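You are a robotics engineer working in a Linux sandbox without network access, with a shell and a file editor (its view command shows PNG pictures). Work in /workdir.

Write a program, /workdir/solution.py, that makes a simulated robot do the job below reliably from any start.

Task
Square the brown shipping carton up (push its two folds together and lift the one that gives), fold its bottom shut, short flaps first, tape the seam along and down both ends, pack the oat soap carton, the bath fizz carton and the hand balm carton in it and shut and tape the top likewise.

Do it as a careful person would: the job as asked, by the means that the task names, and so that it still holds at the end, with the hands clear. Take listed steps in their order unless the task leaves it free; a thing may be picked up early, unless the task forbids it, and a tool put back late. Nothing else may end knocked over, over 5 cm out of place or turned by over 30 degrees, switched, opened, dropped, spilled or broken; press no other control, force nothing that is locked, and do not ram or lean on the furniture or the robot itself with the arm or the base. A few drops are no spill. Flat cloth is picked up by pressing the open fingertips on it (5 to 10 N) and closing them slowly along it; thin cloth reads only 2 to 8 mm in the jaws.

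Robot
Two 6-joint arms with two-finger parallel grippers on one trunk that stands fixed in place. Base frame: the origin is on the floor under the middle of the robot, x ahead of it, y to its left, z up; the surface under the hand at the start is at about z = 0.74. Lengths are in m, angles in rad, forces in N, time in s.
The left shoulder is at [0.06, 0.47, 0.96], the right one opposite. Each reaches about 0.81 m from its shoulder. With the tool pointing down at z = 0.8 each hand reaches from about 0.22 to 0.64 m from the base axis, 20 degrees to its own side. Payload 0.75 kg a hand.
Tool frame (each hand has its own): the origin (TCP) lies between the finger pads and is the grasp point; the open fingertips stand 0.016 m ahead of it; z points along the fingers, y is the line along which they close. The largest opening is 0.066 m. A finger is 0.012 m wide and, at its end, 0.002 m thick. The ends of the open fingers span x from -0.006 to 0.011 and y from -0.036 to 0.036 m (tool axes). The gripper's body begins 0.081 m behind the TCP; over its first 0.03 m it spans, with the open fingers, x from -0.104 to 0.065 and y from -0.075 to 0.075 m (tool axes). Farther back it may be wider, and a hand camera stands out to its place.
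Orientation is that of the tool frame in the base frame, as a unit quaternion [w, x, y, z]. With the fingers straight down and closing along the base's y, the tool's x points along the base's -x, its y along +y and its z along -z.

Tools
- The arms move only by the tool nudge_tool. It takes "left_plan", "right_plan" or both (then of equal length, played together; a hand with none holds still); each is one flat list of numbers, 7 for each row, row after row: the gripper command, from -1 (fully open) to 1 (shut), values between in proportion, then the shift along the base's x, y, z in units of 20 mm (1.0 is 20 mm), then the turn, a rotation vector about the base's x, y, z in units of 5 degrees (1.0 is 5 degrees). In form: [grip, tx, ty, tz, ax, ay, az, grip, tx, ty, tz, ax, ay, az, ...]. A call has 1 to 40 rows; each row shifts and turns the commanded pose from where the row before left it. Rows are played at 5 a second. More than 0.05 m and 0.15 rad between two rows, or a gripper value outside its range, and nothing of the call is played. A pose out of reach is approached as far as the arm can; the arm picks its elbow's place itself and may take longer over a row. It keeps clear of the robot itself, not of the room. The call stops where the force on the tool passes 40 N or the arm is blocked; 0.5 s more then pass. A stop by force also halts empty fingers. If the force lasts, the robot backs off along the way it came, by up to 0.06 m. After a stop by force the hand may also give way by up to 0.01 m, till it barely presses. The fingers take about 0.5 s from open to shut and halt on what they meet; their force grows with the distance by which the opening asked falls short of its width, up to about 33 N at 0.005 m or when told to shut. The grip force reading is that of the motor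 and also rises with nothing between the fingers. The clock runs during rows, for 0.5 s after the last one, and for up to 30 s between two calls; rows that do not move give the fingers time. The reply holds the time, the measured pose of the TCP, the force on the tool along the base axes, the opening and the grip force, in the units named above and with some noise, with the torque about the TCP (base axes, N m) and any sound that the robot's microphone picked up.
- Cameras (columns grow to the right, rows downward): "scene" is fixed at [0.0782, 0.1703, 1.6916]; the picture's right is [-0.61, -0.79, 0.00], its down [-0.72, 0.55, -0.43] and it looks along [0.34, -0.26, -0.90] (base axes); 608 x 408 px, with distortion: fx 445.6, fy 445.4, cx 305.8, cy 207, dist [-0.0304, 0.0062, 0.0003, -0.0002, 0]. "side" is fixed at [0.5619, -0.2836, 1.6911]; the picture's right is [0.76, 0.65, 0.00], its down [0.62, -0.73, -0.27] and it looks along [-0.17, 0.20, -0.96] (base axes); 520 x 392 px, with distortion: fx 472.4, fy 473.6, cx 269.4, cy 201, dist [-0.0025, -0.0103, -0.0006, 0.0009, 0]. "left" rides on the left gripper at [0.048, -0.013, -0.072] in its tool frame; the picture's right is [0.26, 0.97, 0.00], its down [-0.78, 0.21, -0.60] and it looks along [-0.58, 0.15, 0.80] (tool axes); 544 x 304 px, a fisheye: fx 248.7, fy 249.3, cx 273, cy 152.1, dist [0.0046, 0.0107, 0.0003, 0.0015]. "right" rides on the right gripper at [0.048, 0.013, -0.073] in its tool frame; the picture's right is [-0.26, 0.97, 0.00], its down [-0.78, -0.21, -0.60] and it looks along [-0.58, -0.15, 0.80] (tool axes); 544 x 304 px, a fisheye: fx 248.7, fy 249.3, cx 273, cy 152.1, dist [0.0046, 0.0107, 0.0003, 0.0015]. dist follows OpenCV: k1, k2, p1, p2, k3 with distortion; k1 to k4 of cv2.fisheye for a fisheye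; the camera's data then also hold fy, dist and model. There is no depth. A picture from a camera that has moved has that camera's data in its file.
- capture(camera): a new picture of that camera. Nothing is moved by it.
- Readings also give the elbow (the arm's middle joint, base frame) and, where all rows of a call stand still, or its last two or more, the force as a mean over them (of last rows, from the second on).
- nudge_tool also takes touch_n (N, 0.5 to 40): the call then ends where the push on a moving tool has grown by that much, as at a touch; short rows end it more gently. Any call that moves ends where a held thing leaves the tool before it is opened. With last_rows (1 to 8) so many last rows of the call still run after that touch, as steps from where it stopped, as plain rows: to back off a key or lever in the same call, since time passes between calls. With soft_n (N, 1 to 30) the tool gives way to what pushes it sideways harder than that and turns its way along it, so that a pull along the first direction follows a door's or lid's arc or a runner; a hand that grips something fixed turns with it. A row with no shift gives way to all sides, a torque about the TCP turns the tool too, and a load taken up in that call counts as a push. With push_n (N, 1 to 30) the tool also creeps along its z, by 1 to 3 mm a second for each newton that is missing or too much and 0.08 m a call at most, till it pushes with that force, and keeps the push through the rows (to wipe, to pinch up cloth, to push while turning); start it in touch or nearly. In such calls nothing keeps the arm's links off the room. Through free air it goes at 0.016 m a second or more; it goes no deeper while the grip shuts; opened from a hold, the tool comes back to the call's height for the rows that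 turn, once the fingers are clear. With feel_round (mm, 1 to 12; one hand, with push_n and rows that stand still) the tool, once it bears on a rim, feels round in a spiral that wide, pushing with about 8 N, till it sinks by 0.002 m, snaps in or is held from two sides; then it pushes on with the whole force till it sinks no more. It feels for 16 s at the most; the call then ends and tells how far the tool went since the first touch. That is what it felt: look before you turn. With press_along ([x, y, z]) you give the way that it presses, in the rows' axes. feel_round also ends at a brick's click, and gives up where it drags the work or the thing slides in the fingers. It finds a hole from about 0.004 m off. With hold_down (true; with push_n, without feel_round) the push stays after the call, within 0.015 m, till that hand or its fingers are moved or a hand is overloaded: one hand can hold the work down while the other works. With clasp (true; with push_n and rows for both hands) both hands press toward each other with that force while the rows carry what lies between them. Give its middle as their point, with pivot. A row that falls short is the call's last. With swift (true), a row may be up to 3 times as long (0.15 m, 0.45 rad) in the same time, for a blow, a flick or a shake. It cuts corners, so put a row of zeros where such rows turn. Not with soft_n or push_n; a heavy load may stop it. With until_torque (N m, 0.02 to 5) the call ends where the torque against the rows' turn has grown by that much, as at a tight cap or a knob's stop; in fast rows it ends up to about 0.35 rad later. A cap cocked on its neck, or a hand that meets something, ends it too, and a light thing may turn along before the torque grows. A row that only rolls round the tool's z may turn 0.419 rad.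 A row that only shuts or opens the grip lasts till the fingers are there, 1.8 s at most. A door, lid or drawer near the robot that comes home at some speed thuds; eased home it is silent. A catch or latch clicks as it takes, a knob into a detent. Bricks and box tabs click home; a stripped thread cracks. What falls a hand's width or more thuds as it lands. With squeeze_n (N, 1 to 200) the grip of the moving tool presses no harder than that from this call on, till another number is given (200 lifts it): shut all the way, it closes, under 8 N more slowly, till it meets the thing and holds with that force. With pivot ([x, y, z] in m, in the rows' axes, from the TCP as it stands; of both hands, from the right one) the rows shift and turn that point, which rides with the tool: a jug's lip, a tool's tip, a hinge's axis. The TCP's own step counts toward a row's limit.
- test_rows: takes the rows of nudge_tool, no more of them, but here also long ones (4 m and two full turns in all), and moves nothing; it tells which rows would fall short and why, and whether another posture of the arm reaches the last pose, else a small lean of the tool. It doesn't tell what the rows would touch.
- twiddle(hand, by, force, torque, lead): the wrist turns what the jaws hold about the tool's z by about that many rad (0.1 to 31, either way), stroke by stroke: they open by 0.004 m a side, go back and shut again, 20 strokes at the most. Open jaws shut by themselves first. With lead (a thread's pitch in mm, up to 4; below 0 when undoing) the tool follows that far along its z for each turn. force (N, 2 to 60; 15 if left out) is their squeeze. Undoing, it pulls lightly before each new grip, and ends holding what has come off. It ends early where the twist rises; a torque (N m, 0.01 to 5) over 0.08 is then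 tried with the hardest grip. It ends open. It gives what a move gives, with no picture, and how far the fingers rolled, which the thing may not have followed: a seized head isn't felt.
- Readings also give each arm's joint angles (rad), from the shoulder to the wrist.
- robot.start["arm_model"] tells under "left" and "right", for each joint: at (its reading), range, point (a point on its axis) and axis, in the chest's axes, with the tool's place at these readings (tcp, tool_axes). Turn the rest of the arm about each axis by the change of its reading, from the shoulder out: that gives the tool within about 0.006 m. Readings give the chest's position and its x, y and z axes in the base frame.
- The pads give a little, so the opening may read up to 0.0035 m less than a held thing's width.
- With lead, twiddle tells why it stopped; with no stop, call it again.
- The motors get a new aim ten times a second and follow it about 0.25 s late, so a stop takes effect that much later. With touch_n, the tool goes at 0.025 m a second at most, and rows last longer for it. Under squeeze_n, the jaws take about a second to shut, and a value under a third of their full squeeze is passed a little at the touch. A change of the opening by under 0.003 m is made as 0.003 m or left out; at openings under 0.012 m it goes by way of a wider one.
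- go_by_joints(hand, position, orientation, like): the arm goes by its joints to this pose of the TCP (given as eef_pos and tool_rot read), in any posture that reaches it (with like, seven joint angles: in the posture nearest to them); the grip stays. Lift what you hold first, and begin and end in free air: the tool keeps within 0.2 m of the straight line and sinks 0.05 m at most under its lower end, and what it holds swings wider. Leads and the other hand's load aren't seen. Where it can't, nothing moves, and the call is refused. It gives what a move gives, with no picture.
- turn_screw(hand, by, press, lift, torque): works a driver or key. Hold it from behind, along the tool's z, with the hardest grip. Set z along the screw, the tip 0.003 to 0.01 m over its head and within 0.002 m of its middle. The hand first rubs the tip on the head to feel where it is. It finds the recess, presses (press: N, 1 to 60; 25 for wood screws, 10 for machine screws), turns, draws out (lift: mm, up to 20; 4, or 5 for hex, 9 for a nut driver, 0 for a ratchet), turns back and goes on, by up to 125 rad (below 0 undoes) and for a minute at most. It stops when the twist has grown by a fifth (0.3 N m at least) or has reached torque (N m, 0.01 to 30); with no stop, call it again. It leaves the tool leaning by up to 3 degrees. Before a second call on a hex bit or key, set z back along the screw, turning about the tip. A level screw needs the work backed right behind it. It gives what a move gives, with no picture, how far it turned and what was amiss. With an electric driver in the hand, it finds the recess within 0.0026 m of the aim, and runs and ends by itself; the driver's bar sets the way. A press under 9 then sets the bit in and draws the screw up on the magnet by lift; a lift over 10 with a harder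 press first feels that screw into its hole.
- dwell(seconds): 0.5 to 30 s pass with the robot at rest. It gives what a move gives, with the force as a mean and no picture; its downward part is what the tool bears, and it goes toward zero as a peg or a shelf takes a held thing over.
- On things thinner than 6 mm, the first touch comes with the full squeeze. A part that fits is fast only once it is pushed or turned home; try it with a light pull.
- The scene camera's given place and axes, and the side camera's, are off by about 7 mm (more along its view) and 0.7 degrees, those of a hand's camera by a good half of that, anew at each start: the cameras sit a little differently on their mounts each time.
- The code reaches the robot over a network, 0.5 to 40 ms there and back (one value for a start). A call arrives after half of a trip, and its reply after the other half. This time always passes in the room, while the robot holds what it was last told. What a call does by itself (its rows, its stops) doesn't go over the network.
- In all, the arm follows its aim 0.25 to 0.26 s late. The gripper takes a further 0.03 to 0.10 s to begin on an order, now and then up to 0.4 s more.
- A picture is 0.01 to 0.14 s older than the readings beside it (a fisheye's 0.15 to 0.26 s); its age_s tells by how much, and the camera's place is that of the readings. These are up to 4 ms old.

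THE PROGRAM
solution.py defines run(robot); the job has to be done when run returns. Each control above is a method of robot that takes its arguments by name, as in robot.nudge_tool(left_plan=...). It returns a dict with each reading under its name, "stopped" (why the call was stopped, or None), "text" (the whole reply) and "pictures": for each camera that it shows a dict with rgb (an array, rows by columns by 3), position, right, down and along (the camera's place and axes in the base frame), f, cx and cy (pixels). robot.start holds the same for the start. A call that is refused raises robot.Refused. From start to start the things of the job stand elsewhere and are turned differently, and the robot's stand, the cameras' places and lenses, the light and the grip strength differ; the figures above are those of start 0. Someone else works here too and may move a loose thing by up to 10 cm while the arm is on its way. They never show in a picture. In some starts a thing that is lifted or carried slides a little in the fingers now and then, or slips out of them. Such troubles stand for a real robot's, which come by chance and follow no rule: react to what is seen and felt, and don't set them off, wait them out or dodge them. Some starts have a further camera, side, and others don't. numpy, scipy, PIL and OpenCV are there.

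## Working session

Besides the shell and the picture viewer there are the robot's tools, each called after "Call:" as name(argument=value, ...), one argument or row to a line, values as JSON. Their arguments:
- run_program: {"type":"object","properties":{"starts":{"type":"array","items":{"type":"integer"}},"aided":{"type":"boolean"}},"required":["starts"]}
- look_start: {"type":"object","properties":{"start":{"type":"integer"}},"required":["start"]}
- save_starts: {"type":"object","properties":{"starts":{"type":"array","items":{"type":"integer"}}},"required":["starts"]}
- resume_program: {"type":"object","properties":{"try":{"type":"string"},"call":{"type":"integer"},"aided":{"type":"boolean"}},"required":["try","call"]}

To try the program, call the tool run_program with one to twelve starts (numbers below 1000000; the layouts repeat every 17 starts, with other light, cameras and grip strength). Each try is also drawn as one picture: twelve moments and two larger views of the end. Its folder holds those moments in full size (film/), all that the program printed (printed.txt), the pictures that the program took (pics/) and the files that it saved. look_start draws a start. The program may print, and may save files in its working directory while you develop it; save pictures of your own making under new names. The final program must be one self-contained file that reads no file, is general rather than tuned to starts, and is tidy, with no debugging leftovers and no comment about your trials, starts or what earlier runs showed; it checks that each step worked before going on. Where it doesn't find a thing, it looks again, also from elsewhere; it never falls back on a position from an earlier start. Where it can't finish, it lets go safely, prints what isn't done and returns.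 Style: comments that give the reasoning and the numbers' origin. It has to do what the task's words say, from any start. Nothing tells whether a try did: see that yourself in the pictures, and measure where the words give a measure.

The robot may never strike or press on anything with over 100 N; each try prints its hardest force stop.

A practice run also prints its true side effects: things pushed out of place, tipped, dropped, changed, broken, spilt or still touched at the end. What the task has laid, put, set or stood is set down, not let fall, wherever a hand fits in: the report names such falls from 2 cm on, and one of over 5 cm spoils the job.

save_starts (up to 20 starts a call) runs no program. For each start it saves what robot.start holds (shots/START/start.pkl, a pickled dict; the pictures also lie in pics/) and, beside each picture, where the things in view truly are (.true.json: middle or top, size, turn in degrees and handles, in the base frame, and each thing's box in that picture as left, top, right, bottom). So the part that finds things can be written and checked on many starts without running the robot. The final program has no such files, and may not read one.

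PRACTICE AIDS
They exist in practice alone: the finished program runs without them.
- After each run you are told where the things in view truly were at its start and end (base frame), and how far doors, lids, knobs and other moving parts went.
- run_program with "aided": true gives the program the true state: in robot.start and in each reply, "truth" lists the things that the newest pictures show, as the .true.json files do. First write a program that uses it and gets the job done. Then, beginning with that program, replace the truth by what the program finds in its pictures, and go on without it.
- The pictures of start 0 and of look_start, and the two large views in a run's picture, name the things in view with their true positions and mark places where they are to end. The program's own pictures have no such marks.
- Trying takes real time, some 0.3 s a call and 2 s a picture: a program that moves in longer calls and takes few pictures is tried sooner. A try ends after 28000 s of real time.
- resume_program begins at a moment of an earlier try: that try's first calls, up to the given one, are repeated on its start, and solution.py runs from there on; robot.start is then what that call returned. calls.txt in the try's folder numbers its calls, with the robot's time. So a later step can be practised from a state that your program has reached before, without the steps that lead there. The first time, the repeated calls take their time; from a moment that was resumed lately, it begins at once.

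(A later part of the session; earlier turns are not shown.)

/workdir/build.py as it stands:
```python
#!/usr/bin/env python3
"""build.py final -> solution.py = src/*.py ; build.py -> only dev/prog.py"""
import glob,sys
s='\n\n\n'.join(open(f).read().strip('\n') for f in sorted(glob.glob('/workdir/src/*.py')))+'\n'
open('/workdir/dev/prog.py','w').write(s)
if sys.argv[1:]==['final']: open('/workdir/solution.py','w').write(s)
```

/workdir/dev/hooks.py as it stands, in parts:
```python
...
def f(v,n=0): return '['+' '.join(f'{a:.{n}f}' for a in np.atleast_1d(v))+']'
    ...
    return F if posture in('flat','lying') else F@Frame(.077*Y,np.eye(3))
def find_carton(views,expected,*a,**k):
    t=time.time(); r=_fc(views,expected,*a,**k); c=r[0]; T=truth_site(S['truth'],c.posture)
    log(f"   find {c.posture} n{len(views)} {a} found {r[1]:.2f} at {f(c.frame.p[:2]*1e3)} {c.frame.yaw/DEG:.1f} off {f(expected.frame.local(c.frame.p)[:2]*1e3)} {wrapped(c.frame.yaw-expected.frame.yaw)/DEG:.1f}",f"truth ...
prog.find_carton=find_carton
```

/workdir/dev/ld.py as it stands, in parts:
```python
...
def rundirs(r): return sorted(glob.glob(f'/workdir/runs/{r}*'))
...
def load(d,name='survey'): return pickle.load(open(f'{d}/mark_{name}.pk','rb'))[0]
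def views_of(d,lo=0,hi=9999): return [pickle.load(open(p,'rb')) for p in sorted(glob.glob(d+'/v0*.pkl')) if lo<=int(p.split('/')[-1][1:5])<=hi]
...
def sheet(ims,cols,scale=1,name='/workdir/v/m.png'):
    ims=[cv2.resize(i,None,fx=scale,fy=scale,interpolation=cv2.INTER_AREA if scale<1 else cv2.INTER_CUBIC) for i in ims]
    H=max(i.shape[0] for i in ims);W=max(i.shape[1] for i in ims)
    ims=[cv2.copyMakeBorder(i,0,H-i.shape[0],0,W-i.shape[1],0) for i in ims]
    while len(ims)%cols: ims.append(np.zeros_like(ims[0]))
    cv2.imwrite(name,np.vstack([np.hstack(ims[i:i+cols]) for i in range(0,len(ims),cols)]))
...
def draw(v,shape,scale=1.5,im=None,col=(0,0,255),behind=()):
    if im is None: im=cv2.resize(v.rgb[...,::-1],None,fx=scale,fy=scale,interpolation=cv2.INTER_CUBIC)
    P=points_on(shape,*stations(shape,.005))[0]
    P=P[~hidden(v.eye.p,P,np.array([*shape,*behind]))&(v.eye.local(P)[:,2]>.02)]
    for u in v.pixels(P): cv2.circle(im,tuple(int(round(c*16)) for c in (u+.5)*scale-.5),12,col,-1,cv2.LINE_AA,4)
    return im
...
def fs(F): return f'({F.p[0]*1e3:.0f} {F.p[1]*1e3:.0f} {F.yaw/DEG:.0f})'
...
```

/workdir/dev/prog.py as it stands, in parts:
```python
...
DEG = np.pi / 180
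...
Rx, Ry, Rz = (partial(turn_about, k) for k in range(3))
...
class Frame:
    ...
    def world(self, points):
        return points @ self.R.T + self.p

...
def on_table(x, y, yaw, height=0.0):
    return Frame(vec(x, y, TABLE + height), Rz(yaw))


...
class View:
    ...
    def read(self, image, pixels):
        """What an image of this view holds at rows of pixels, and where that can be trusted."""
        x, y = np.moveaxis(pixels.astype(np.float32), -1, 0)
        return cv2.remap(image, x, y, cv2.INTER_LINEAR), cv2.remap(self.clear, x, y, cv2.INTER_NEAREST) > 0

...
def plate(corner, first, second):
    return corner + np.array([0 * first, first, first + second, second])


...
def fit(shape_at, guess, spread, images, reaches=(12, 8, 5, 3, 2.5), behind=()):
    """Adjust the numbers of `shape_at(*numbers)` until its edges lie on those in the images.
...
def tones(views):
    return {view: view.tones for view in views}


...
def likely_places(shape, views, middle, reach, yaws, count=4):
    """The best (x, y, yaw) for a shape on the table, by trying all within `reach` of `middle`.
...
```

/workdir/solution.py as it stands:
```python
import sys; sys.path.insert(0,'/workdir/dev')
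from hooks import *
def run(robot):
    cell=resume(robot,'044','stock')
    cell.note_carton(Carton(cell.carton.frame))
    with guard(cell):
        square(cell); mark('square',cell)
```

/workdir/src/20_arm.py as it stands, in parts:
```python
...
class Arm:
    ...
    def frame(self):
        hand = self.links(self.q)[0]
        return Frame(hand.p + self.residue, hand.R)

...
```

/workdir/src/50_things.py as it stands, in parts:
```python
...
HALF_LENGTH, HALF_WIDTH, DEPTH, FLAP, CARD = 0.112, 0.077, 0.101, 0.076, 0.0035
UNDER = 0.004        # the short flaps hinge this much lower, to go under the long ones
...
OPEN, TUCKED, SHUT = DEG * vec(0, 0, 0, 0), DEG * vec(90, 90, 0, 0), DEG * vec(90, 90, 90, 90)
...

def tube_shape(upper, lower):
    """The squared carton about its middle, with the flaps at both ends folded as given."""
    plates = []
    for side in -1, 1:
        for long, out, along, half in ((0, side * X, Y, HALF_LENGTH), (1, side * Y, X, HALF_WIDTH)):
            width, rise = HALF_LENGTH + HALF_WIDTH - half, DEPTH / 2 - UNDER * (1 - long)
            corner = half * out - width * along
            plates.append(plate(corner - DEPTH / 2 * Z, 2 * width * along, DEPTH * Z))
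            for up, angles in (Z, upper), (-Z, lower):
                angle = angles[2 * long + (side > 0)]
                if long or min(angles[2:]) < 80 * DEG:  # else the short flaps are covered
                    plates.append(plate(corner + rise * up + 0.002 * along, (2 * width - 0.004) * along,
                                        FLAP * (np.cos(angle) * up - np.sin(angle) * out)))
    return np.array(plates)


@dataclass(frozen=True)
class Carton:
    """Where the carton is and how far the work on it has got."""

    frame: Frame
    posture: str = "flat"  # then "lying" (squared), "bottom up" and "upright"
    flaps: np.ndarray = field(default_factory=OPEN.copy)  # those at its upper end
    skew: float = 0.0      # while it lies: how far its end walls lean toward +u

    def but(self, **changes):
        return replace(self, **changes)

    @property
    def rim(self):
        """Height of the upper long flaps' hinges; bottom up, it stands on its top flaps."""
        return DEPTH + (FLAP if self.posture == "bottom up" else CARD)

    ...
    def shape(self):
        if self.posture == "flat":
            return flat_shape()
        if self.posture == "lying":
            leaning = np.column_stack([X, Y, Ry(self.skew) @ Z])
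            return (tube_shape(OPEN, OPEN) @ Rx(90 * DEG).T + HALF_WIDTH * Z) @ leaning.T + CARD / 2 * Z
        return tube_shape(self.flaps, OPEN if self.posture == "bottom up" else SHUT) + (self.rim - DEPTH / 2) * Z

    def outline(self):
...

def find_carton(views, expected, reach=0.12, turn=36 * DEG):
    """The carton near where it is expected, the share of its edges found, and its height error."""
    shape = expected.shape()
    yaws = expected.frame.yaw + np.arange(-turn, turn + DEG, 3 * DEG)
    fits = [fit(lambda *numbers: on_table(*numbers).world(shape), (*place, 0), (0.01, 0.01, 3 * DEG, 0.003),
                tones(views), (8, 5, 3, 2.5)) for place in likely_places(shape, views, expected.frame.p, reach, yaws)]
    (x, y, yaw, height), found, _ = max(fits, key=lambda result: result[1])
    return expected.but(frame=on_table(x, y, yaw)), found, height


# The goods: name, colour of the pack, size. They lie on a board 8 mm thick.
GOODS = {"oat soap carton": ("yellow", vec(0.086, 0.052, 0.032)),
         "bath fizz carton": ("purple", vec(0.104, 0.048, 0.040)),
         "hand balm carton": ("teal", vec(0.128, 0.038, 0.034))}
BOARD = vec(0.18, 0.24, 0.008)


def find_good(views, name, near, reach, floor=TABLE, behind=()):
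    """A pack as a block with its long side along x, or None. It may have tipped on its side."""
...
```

```bash
cd /workdir && python3 - <<'EOF'
p='/workdir/src/50_things.py'; s=open(p).read()
s=s.replace('''                angle = angles[2 * long + (side > 0)]
                if long or min(angles[2:]) < 80 * DEG:  # else the short flaps are covered
                    plates.append(plate(corner + rise * up + 0.002 * along, (2 * width - 0.004) * along,
                                        FLAP * (np.cos(angle) * up - np.sin(angle) * out)))
''','''                angle = angles[2 * long + (side > 0)]
                plates.append(plate(corner + rise * up + 0.002 * along, (2 * width - 0.004) * along,
                                    FLAP * (np.cos(angle) * up - np.sin(angle) * out)))
''')
s=s.replace('''    skew: float = 0.0      # while it lies: how far its end walls lean toward +u
''','''    skew: float = 0.0      # how far its end walls, going up or toward +v, lean toward +u
''')
s=s.replace('''        if self.posture == "lying":
            leaning = np.column_stack([X, Y, Ry(self.skew) @ Z])
            return (tube_shape(OPEN, OPEN) @ Rx(90 * DEG).T + HALF_WIDTH * Z) @ leaning.T + CARD / 2 * Z
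        return tube_shape(self.flaps, OPEN if self.posture == "bottom up" else SHUT) + (self.rim - DEPTH / 2) * Z
''','''        shape = tube_shape(self.flaps, SHUT if self.posture == "upright" else OPEN)
        leaning = np.array([X, Rz(-self.skew) @ Y, Z])
        if self.posture == "lying":
            return (shape + HALF_WIDTH * Y) @ leaning @ Rx(90 * DEG).T + CARD / 2 * Z
        return shape @ leaning + (self.rim - DEPTH / 2) * Z
''')
a=s.index("def find_carton"); b=s.index("# The goods: name")
s=s[:a]+'''def find_carton(views, expected, reach=0.12, turn=36 * DEG):
    """The carton near where it is expected, the share of its edges found, and its height error."""
    def carton_at(x, y, yaw, height, skew, *flaps):
        return expected.but(frame=on_table(x, y, yaw, height), skew=skew, flaps=np.array(flaps))

    def shape_at(*numbers):
        carton = carton_at(*numbers)
        return carton.frame.world(carton.shape())

    yaws = expected.frame.yaw + np.arange(-turn, turn + DEG, 3 * DEG)
    fits = [fit(shape_at, (*place, 0, expected.skew, *expected.flaps), (0.01, 0.01, 3 * DEG, 0.003, *[6 * DEG] * 5),
                tones(views), (16, 12, 8, 5, 3, 2.5))
            for place in likely_places(expected.shape(), views, expected.frame.p, reach, yaws)]
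    (x, y, yaw, height, *angles), found, _ = max(fits, key=lambda result: result[1])
    return carton_at(x, y, yaw, 0, *angles), found, height


'''+s[b:]
open(p,'w').write(s)
p='/workdir/dev/hooks.py'; s=open(p).read()
s=s.replace("if T else '',f'{time.time()-t:.1f}s')","if T else '',f'h{r[2]*1e3:.1f} skew {c.skew/DEG:.1f} flaps {f(c.flaps/DEG)} {time.time()-t:.1f}s')")
open(p,'w').write(s)
EOF
./build.py; cat > /tmp/a.py <<'EOF'
exec(open('/workdir/dev/ld.py').read())
d=rundirs('054')[0]; V=views_of(d,100); cell=load(rundirs('044_start13')[0],'stock')
E=Carton(on_table(.424,-.153,-104.4*DEG),'lying',skew=4*DEG)
ims=[]
for vs in [V[:2],V[:4],V]+[[v] for v in V]:
    t=time.time(); c,fo,h=find_carton(vs,E,.03); print(len(vs),round(fo,2),fs(c.frame),round(h*1e3,1),round(c.skew/DEG,1),f(c.flaps/DEG),round(time.time()-t,2))
c,fo,h=find_carton(V,E,.03)
sheet([draw(v,c.frame.world(c.shape())+h*Z,1.2) for v in V[:6]],2)
EOF
python3 /tmp/a.py
```

```text
2 0.49 (425 -152 -104) 1.0 6.3 [-1 -0 4 -0] 0.34
4 0.45 (425 -151 -104) 1.6 6.7 [-2 -0 3 0] 0.35
8 0.43 (425 -152 -104) 1.0 6.6 [-2 -0 4 -0] 0.62
1 0.52 (424 -151 -104) 0.8 6.4 [-1 -0 4 -1] 0.22
1 0.46 (426 -152 -104) 1.0 5.9 [1 6 -2 0] 0.22
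1 0.49 (425 -150 -105) 2.4 -8.4 [0 -0 -0 -0] 0.23
1 0.49 (424 -159 -104) 0.5 4.1 [-0 2 0 -1] 0.19
1 0.48 (422 -160 -104) 0.1 3.0 [-3 0 6 2] 0.19
1 0.63 (438 -115 -106) 9.3 21.6 [-1 2 0 -1] 0.21
1 0.42 (426 -150 -104) 3.0 6.1 [-0 0 0 -7] 0.21
1 0.67 (437 -112 -105) 10.3 22.1 [0 -2 0 -1] 0.21
```

View /workdir/v/m.png

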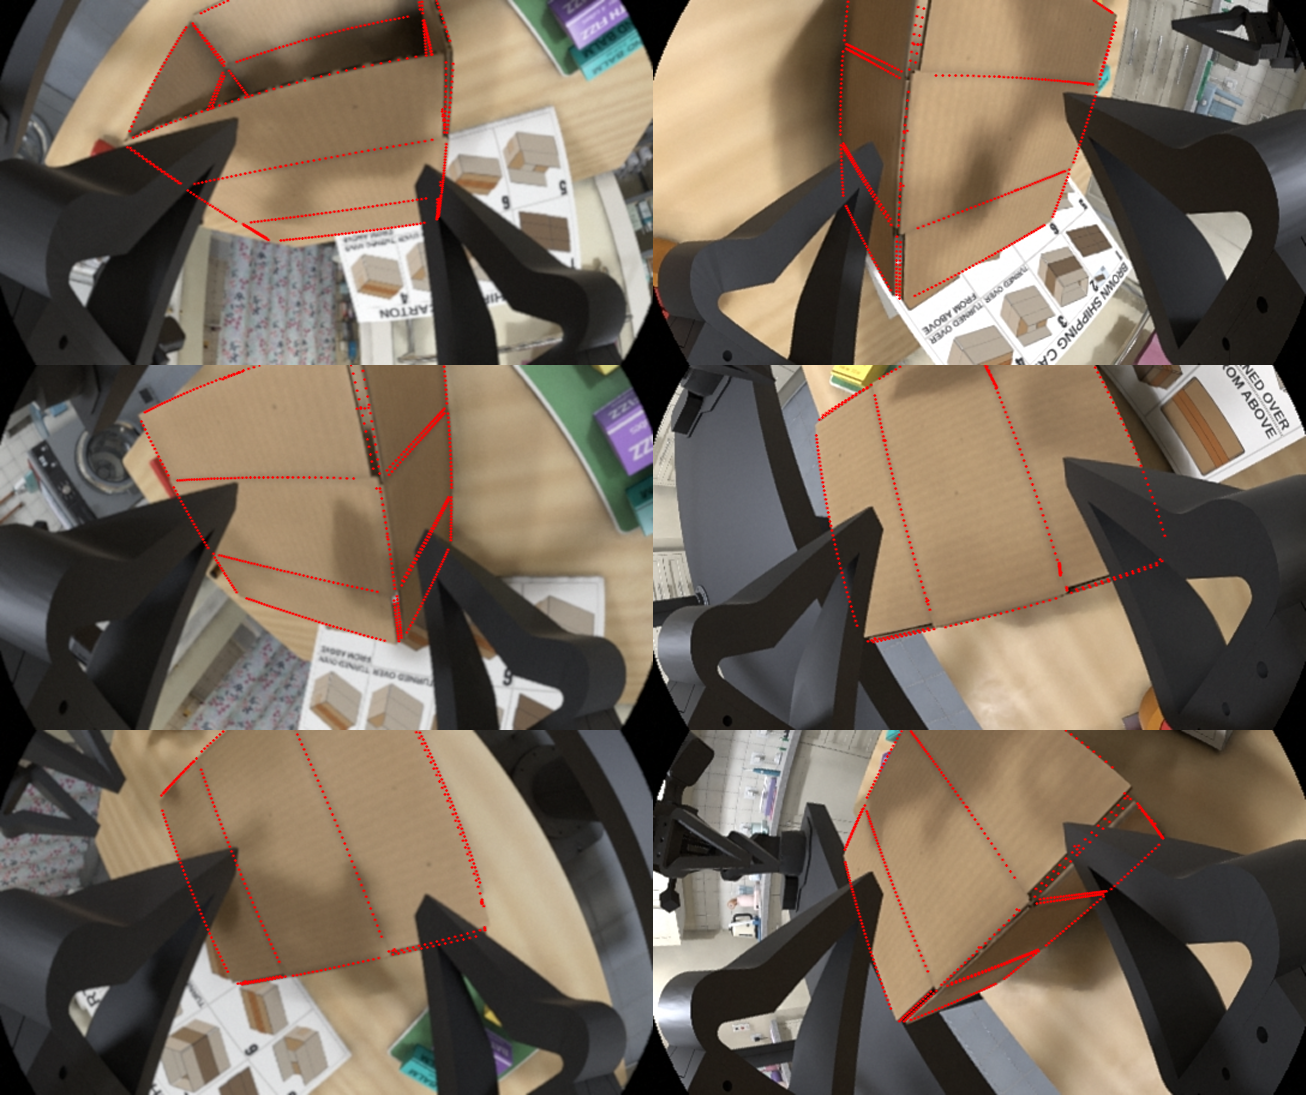

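```bash
cd /workdir && python3 - <<'EOF'
p='/workdir/src/50_things.py'; s=open(p).read()
a=s.index("def tube_shape"); b=s.index("@dataclass(frozen=True)\nclass Carton")
s=s[:a]+'''def tube_shape(upper, lower):
    """The squared carton about its middle, with the flaps at both ends folded as given.
    A crease that was never folded does not show, so there the flap is part of its wall."""
    plates = []
    for side in -1, 1:
        for long, out, along, half in ((0, side * X, Y, HALF_LENGTH), (1, side * Y, X, HALF_WIDTH)):
            width, rise = HALF_LENGTH + HALF_WIDTH - half, DEPTH / 2 - UNDER * (1 - long)
            corner, ends = half * out - width * along, []
            for up, angles in (Z, upper), (-Z, lower):
                angle = angles[2 * long + (side > 0)]
                ends.append((rise if angle else rise + FLAP) * up)
                if angle:
                    plates.append(plate(corner + rise * up + 0.002 * along, (2 * width - 0.004) * along,
                                        FLAP * (np.cos(angle) * up - np.sin(angle) * out)))
            plates.append(plate(corner + ends[1], 2 * width * along, ends[0] - ends[1]))
    return np.array(plates)


'''+s[b:]
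s=s.replace("skew=skew, flaps=np.array(flaps))","skew=skew, flaps=flaps * np.sign(expected.flaps))")
s=s.replace("(x, y, yaw, height, *angles), found, _ = max(fits, key=lambda result: result[1])","(x, y, yaw, height, *angles), found, doubt = max(fits, key=lambda result: result[1])\n    find_carton.doubt = doubt")
open(p,'w').write(s)
EOF
./build.py; sed -i 's/f(c.flaps\/DEG),/f(_fc.doubt[:5]*(1e3,1e3,57,1e3,57),1),/; 2i from hooks import _fc' /tmp/a.py; sed -i 's/    find_carton.doubt = doubt/    globals()["DOUBT"] = doubt/' src/50_things.py; sed -i 's/_fc.doubt/prog.DOUBT/' /tmp/a.py; ./build.py; python3 /tmp/a.py
```

```text
2 0.72 (425 -152 -105) 1.2 6.2 [0.3 0.4 0.2 0.3 0.2] 0.15
4 0.66 (425 -151 -105) 1.3 6.4 [0.2 0.3 0.1 0.2 0.1] 0.21
8 0.64 (425 -152 -105) 0.9 6.6 [0.2 0.2 0.1 0.2 0.1] 0.31
1 0.66 (425 -153 -105) 0.7 5.6 [0.5 1.1 0.3 0.7 0.4] 0.09
1 0.63 (426 -152 -102) 0.1 6.1 [0.8 0.6 0.2 0.5 0.2] 0.1
1 0.7 (425 -151 -105) 2.3 5.7 [0.5 0.4 0.2 0.5 0.2] 0.06
1 0.75 (424 -159 -105) 0.9 3.7 [2.1 8.1 0.3 0.8 3.1] 0.08
1 0.52 (424 -153 -104) 0.4 5.6 [1.8 7.3 0.3 0.9 2.8] 0.09
1 0.85 (424 -152 -104) 1.6 7.8 [0.5 0.6 0.3 0.6 0.2] 0.14
1 0.79 (425 -151 -105) 2.5 5.9 [0.7 0.5 0.2 0.8 0.2] 0.14
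1 0.8 (426 -153 -104) 0.7 6.6 [0.7 0.4 0.2 0.7 0.2] 0.13
```

```bash
cd /workdir && for r in 023 024 025; do echo "== $r"; tail -n +3 runs/${r}_start8/solution.py | cut -c1-230; cut -c1-175 runs/${r}_start8/log.txt | tail -${N:-22}; done
```

```text
== 023
MARK='/workdir/runs/021_start8/mark_yawed.pk'
def frame(b,o,yaw):
    if b.truth.get('C') and not hasattr(b.robot,'dry'):
        t=b.truth['C']; yaw=t['yaw']*D; o=A([*t['centre'][:2],o[2]])+Rz(yaw)@A([0,.077,0])
    b.mem.update(o=o,yaw=yaw); b.log('frame',o,yaw/D); Rc=Rz(yaw)
    return yaw,Rc,lambda u,v,z:o+Rc@A([u,v,z])
def run(robot):
    b=Bot(robot,None,MARK)
    yaw,Rc,P=frame(b,A([.351,-.147,.917]),-30*D)
    b.mem['obs']={'long':[(P(0,v,.038),Rc,[.22,.0035,.076]) for v in (-.077,.077)]}
    R={'left':tilt(yaw,22*D,-90*D),'right':tilt(yaw+np.pi,22*D,90*D)}; sg={'left':-1,'right':1}
    def at(h,phi,r=.05,t=.003,w=.066):
        f=phi*D; y=R[h][:,1]*np.sign(R[h][:,1]@Rc[:,0])*sg[h]
        return (tip(P(sg[h]*(.112-r*np.sin(f)+t*np.cos(f)),0,-.004+r*np.cos(f)+t*np.sin(f)),R[h])+y*w/2,R[h],G(w))
    both=lambda *a,**k:(at('left',*a,**k),at('right',*a,**k))
    b.go2(*both(90,t=.11),tag='over'); b.go2(*both(90,t=.04),hold=2,tag='near'); b.trim('left','right')
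    def sweep(a,c,**k):
        b.play({h:[at(h,f,**k) for f in np.linspace(a,c,int(abs(c-a)/5)+1)]+[at(h,c,**k)]*2 for h in SIDES},f'to{c}'); b.snap('side',f'a{c}')
    sweep(70,130); b.mark('s130')
    for f,w in ((140,.05),(148,.035),(155,.024),(160,.018)):
        b.go2(*both(f,w=w),step=.004,hold=3,tag=f'pinch{f}',squeeze_n=12); b.log(b.r['left_grasp_force'],b.r['right_grasp_force']); b.snap('side',f'p{f}')
    b.go2(*both(130),step=.006,hold=2,tag='open'); b.go2(*both(90,t=.02),step=.008,tag='up'); b.go2(*both(90,t=.11),hold=1,tag='up'); b.snap('side','up'); b.mark('short')
    yaw,Rc,P=frame(b,b.mem['o'],yaw); b.mem['obs']={}
    R={'left':tilt(yaw-45*D,35*D),'right':tilt(yaw+90*D,28*D,np.pi)}; sg={'left':1,'right':-1}; U={'left':0,'right':.015}
    def at(h,phi,r=.052,t=.006,u=0):
        f=phi*D; return (tip(P(U[h]+u,sg[h]*(.077-r*np.sin(f)+t*np.cos(f)),r*np.cos(f)+t*np.sin(f)),R[h]),R[h],1 if h=='left' else -1)
    b.go2(*both(0,r=.11,t=.045),tag='out'); b.go2(*both(0,t=.035),hold=1,tag='beside'); b.go2(*both(0,t=.014),hold=2,tag='near'); b.trim('left','right')
    sweep(0,30)
    if max(np.linalg.norm(b.F[h]) for h in SIDES)>12: return
    sweep(30,90); b.mark('folded')
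#119 pinch155 t164 l[0.257 -0.094 0.893] e[0 0 0][0 0 0] F[-0 0 0] w25 | r[0.444 -0.198 0.882] e[0 0 0][0 0 0] F[1 0 2] w24 row 4 (right hand): the held thing left the tool; t
4.1 2.7
#120 snap side p155 C[0.306, -0.209, 0.867] y-30 t90 bB-1 bT1 bW91 fB1 fT0 lB147 lT0 lW89 rB155 rT-0 rW89
#121 pinch160 t166 l[0.254 -0.096 0.891] e[0 0 0][0 0 0] F[-3 5 7] w18 | r[0.445 -0.202 0.881] e[0 0 0][0 0 0] F[-0 -1 -0] w18 row 6 (left hand): the held thing left the tool;
4.8 3.8
#122 snap side p160 C[0.305, -0.212, 0.867] y-30 t90 bB-1 bT1 bW92 fB1 fT1 lB158 lT0 lW88 rB163 rT-0 rW88
#123 open t168 l[0.255 -0.094 0.892] e[-2 -1 6][-0 -0 -0] F[-1 3 1] w66 | r[0.442 -0.200 0.884] e[-3 1 -1][0 0 0] F[-3 -1 0] w66 
#124 up t170 l[0.264 -0.098 0.937] e[-2 0 2][-0 -0 0] F[-1 5 -1] w66 | r[0.436 -0.198 0.924] e[-0 -1 -12][-1 1 -0] F[0 -0 -2] w66 
#125 up t171 l[0.264 -0.100 1.028] e[-2 -2 3][-0 0 -0] F[-2 6 -2] w66 | r[0.440 -0.196 1.016] e[4 0 -9][-1 1 -0] F[-1 -0 -2] w66 
#126 snap side up C[0.306, -0.212, 0.866] y-30 t90 bB-1 bT1 bW91 fB1 fT1 lB89 lT0 lW89 rB92 rT-0 rW89
MARK short call 126
frame [ 0.351 -0.147  0.917] -29.999999999999996
#127 out t178 l[0.411 -0.033 1.041] e[1 -1 1][2 2 0] F[-3 4 -2] w0 | r[0.302 -0.264 1.045] e[3 2 4][-1 1 1] F[2 1 2] w66 
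#128 beside t179 l[0.408 -0.041 0.989] e[4 -0 7][1 1 0] F[1 -1 2] w0 | r[0.306 -0.258 0.991] e[2 0 8][-1 1 0] F[-0 -0 1] w66 
#129 near t180 l[0.395 -0.060 0.984] e[1 -0 2][2 2 -0] F[-2 3 -1] w0 | r[0.313 -0.241 0.985] e[-2 -2 2][-1 2 1] F[-2 -1 -0] w66 
#130 trim t181 l[0.397 -0.060 0.969] e[3 -1 -13][1 1 1] F[3 -4 0] w0 | r[0.319 -0.238 0.986] e[5 2 3][-0 -1 0] F[1 0 1] w66 
#131 trim t182 l[0.394 -0.060 0.982] e[-0 -0 -0][-0 -0 0] F[3 -4 0] w0 | r[0.315 -0.239 0.980] e[0 0 -3][-0 0 -0] F[2 1 1] w66 
#132 to30 t185 l[0.398 -0.072 0.990] e[21 17 11][-0 -1 2] F[-0 9 -0] w0 | r[0.329 -0.217 0.973] e[-4 -7 -6][-0 1 -0] F[-5 -6 1] w66 
#133 snap side a30 C[0.32, -0.2, 0.867] y-31 t89 bB12 bT1 bW93 fB10 fT1 lB89 lT0 lW87 rB92 rT-0 rW87
#134 to90 t188 l[0.357 -0.118 0.955] e[-4 -1 19][-1 -1 -0] F[0 -1 1] w0 | r[0.346 -0.185 0.937] e[-2 -2 -0][0 -0 0] F[-1 -1 1] w66 
#135 snap side a90 C[0.347, -0.166, 0.866] y-31 t90 bB30 bT2 bW93 fB1 fT-1 lB89 lT0 lW87 rB91 rT-0 rW87
MARK folded call 135
== 024
MARK='/workdir/runs/023_start8/mark_short.pk'
def frame(b,z):
    t=b.truth['C']; yaw=t['yaw']*D; o=A([*t['centre'][:2],z])+Rz(yaw)@A([0,.077,0])
    b.mem.update(o=o,yaw=yaw); b.log('frame',o,yaw/D); Rc=Rz(yaw)
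    return yaw,Rc,lambda u,v,z:o+Rc@A([u,v,z])
def run(robot):
    b=Bot(robot,None,MARK)
    yaw,Rc,P=frame(b,.917); b.mem['obs']={}
    R={'left':tilt(yaw-70*D,35*D),'right':tilt(yaw+90*D,28*D,np.pi)}; sg={'left':1,'right':-1}; U={'left':0,'right':.0}
    def at(h,phi,r=.055,t=.006,u=0):
        f=phi*D; return (tip(P(U[h]+u,sg[h]*(.077-r*np.sin(f)+t*np.cos(f)),r*np.cos(f)+t*np.sin(f)),R[h]),R[h],1 if h=='left' else -1)
    both=lambda *a,**k:(at('left',*a,**k),at('right',*a,**k))
    b.go2(*both(0,r=.11,t=.045),tag='out'); b.go2(*both(0,t=.035),hold=1,tag='beside'); b.go2(*both(0,t=.012),hold=2,tag='near'); b.trim('left','right')
    for f in (0,5,10,15,20,25,30,40,50,60,70,80,90):
        b.go2(*both(f),hold=2,step=.005,tag=f'f{f}')
        for h in SIDES: b.bias[h][:3]+=.8*(b.cmd[h][0]-b.p[h])
        b.snap('side',f'a{f}')
        if max(np.linalg.norm(b.F[h]) for h in SIDES)>19: return
    b.mark('folded')
#137 snap side a10 C[0.304, -0.204, 0.867] y-31 t90 bB5 bT1 bW93 fB6 fT1 lB89 lT0 lW87 rB92 rT-0 rW87
#138 f15 t187 l[0.390 -0.073 0.990] e[10 4 5][-1 -1 2] F[1 5 1] w0 | r[0.307 -0.212 0.985] e[0 -1 -1][-0 0 -0] F[-4 -5 -0] w66 
#139 snap side a15 C[0.305, -0.204, 0.866] y-31 t90 bB9 bT1 bW93 fB10 fT1 lB89 lT0 lW87 rB92 rT-0 rW87
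#140 f20 t188 l[0.389 -0.076 0.986] e[11 5 2][-1 -2 3] F[3 4 2] w0 | r[0.309 -0.209 0.985] e[-0 -2 -0][-0 1 -0] F[-4 -7 1] w66 
#141 snap side a20 C[0.305, -0.204, 0.866] y-31 t90 bB13 bT1 bW93 fB14 fT1 lB89 lT0 lW87 rB92 rT-0 rW87
#142 f25 t190 l[0.381 -0.084 0.984] e[5 1 1][-1 -2 3] F[5 4 3] w0 | r[0.310 -0.204 0.983] e[-1 -1 -0][-0 1 -0] F[-5 -7 2] w66 
#143 snap side a25 C[0.305, -0.204, 0.866] y-31 t90 bB24 bT1 bW93 fB19 fT1 lB89 lT0 lW87 rB92 rT-0 rW87
#144 f30 t191 l[0.378 -0.087 0.981] e[4 1 1][-2 -2 4] F[6 2 4] w0 | r[0.314 -0.199 0.982] e[0 0 0][-0 1 -1] F[-4 -7 2] w66 
#145 snap side a30 C[0.305, -0.204, 0.866] y-31 t90 bB29 bT1 bW93 fB25 fT1 lB89 lT0 lW87 rB92 rT-0 rW87
#146 f40 t192 l[0.369 -0.095 0.974] e[-0 1 -2][-1 -2 4] F[2 7 2] w0 | r[0.318 -0.192 0.977] e[0 0 0][-0 1 -0] F[-5 -6 2] w66 
#147 snap side a40 C[0.305, -0.204, 0.866] y-31 t90 bB41 bT1 bW91 fB34 fT1 lB89 lT0 lW89 rB92 rT-0 rW89
#148 f50 t194 l[0.364 -0.103 0.968] e[-2 -0 -2][-1 -2 3] F[1 9 1] w0 | r[0.322 -0.185 0.972] e[0 0 1][-0 1 -0] F[-5 -6 2] w66 
#149 snap side a50 C[0.304, -0.204, 0.866] y-31 t90 bB52 bT1 bW91 fB43 fT1 lB89 lT0 lW89 rB92 rT-0 rW89
#150 f60 t195 l[0.362 -0.109 0.963] e[-0 -1 1][-1 -2 3] F[0 10 3] w0 | r[0.324 -0.180 0.964] e[-0 -0 0][-0 1 -0] F[-5 -6 3] w66 
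#151 snap side a60 C[0.304, -0.206, 0.866] y-31 t90 bB58 bT0 bW92 fB53 fT2 lB89 lT0 lW88 rB92 rT-0 rW88
#152 f70 t196 l[0.359 -0.114 0.958] e[-1 -2 4][-1 -2 3] F[3 6 4] w0 | r[0.327 -0.175 0.956] e[0 0 1][-0 1 -0] F[-5 -6 3] w66 
#153 snap side a70 C[0.304, -0.205, 0.866] y-31 t90 bB66 bT0 bW92 fB62 fT2 lB89 lT0 lW88 rB92 rT-0 rW88
#154 f80 t198 l[0.351 -0.121 0.950] e[-7 -6 4][-2 -2 2] F[4 2 5] w0 | r[0.330 -0.169 0.951] e[2 3 4][0 -0 -0] F[-3 -5 5] w66 
#155 snap side a80 C[0.305, -0.203, 0.866] y-31 t90 bB78 bT3 bW92 fB70 fT-1 lB89 lT0 lW88 rB92 rT-0 rW88
#156 f90 t199 l[0.347 -0.122 0.936] e[-10 -5 0][-2 -2 1] F[3 -0 5] w0 | r[0.332 -0.167 0.943] e[3 4 6][1 -1 0] F[-1 -3 6] w66 
#157 snap side a90 C[0.306, -0.202, 0.866] y-31 t90 bB90 bT4 bW92 fB79 fT-1 lB90 lT0 lW88 rB92 rT-0 rW88
MARK folded call 157
== 025
MARK='/workdir/runs/024_start8/mark_folded.pk'
def frame(b,z):
    t=b.truth['C']; yaw=t['yaw']*D; o=A([*t['centre'][:2],z])+Rz(yaw)@A([0,.077,0])
    b.mem.update(o=o,yaw=yaw); b.log('frame',o,yaw/D); Rc=Rz(yaw)
    return yaw,Rc,lambda u,v,z:o+Rc@A([u,v,z])
def run(robot):
    b=Bot(robot,None,MARK)
    yaw,Rc,P=frame(b,.917); b.mem['obs']={}
    RR=b.cmd['right'][1]; RL=tilt(yaw-35*D,35*D)
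    b.bias['right'][:3]=0; b.bias['left'][:2]=0
    b.go('right',tip(P(.04,-.03,-.008),RR),step=.004,hold=2,tag='press'); b.snap('side','t')
    b.go('left',tip(P(-.03,.02,.004),RL),RL,step=.004,turn=3*D,hold=1,tag='turn'); b.snap('side','u')
    b.go('left',tip(P(-.04,0,.006),RL),g=G(.04),step=.004,tag='spread'); b.go('left',g=-1,hold=2); b.snap('side','u')
    b.go('left',tip(P(-.04,0,-.003),RL),step=.004,hold=2,tag='hold'); b.snap('side','v')
    b.go('right',tip(P(.06,-.1,.1),RR),step=.012,hold=2,tag='leave'); b.snap('side','w'); b.mark('held')
    gr=grasp(); Rg=Rz(25.5*D); o=A([.464,-.5,.768])+Rz(25*D)@A([.1487,-.0523,0])
    p,R=tool(o,Rg,gr)
    b.go('right',P(.06,-.22,.12),tag='aside'); b.go('right',p-.12*R[:,2]+.05*Z,R,G(.05),tag='togun'); b.go('right',p-.05*R[:,2],hold=2); b.trim('right')
    b.go('right',p,step=.012,hold=2); b.trim('right'); b.go('right',g=1,hold=4,squeeze_n=200,tag='grip')
    b.go('right',p+.08*Z,step=.008,hold=3); gr=b.mem['gr']=drooped(gr)
    b.go('right',p+A([0,0,.15]),step=.015,hold=1); s=-Rc[:,0]
    b.mem['obs']={'C':[(P(0,0,-.088),Rc,[.228,.158,.18])]}
    b.go('right',*tool(P(.17,0,-.03),upright(s,0),gr),step=.015,turn=4*D,hold=3,tag='upright'); b.trim('right'); b.snap('side','e'); b.snap('scene','e')
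    b.log(b.truth['red tape gun']); b.mark('up')
#167 leave t213 r[0.342 -0.258 1.028] e[1 2 -4][-0 1 -0] F[0 0 -2] w66 
#168 snap side w C[0.313, -0.21, 0.866] y-31 t90 bB90 bT0 bW88 fB90 fT1 lB90 lT0 lW92 rB92 rT-0 rW92
MARK held call 168
#169 aside t214 r[0.289 -0.353 1.042] e[5 3 5][0 0 0] F[2 1 1] w66 
#170 togun t220 r[0.396 -0.552 0.929] e[-2 6 4][2 -1 -0] F[-2 1 1] w50 
#171  t222 r[0.427 -0.543 0.819] e[2 2 8][2 -2 -1] F[-0 0 1] w50 
#172 trim t223 r[0.423 -0.544 0.811] e[-2 1 -1][0 -0 0] F[-1 -0 1] w50 
#173 trim t224 r[0.423 -0.544 0.810] e[-1 1 -1][-0 0 0] F[-2 1 1] w50 
#174  t226 r[0.442 -0.536 0.765] e[-2 0 -2][0 0 0] F[-1 0 1] w50 
#175 trim t227 r[0.443 -0.536 0.765] e[-0 -0 -1][-0 0 0] F[-2 0 1] w50 
#176 trim t228 r[0.444 -0.535 0.765] e[-0 0 -1][0 0 0] F[-1 0 0] w50 
#177 grip t230 r[0.444 -0.535 0.765] e[1 1 -1][-0 0 0] F[-1 0 0] w22 
#178  t233 r[0.440 -0.534 0.834] e[-4 2 -12][0 2 0] F[0 0 -6] w22 
#179  t235 r[0.443 -0.536 0.904] e[-1 0 -13][0 2 -0] F[-0 0 -7] w22 
#180 upright t244 r[0.520 -0.241 1.058] e[3 -2 -10][-2 3 1] F[-4 -1 -5] w22 
#181 upright t245 r[0.520 -0.241 1.058] e[3 -2 -10][-2 3 1] F[-3 -1 -5] w22 
#182 trim t246 r[0.524 -0.238 1.059] e[7 1 -9][-0 1 -0] F[4 1 -4] w22 
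#183 trim t247 r[0.518 -0.239 1.069] e[1 -0 0][0 -0 -0] F[4 1 -3] w22 
#184 snap side e C[0.313, -0.21, 0.866] y-31 t90 bB90 bT-0 bW88 fB90 fT1 lB90 lT0 lW92 rB92 rW92 gun[0.526, -0.251, 1.025] y-122 t89
#185 snap scene e C[0.313, -0.21, 0.866] y-31 t90 bB90 bT-0 bW88 fB90 fT1 lB90 lT0 lW92 rB92 rW92 gun[0.526, -0.251, 1.025] y-122 t89
{'name': 'red tape gun', 'centre': [0.526, -0.251, 1.025], 'size': [0.307, 0.125, 0.058], 'yaw': -122.0, 'tilt': 89, 'foot_top_z': [0.871, 1.179], 'handles': [[0.512, -0.24, 1
MARK up call 185
```

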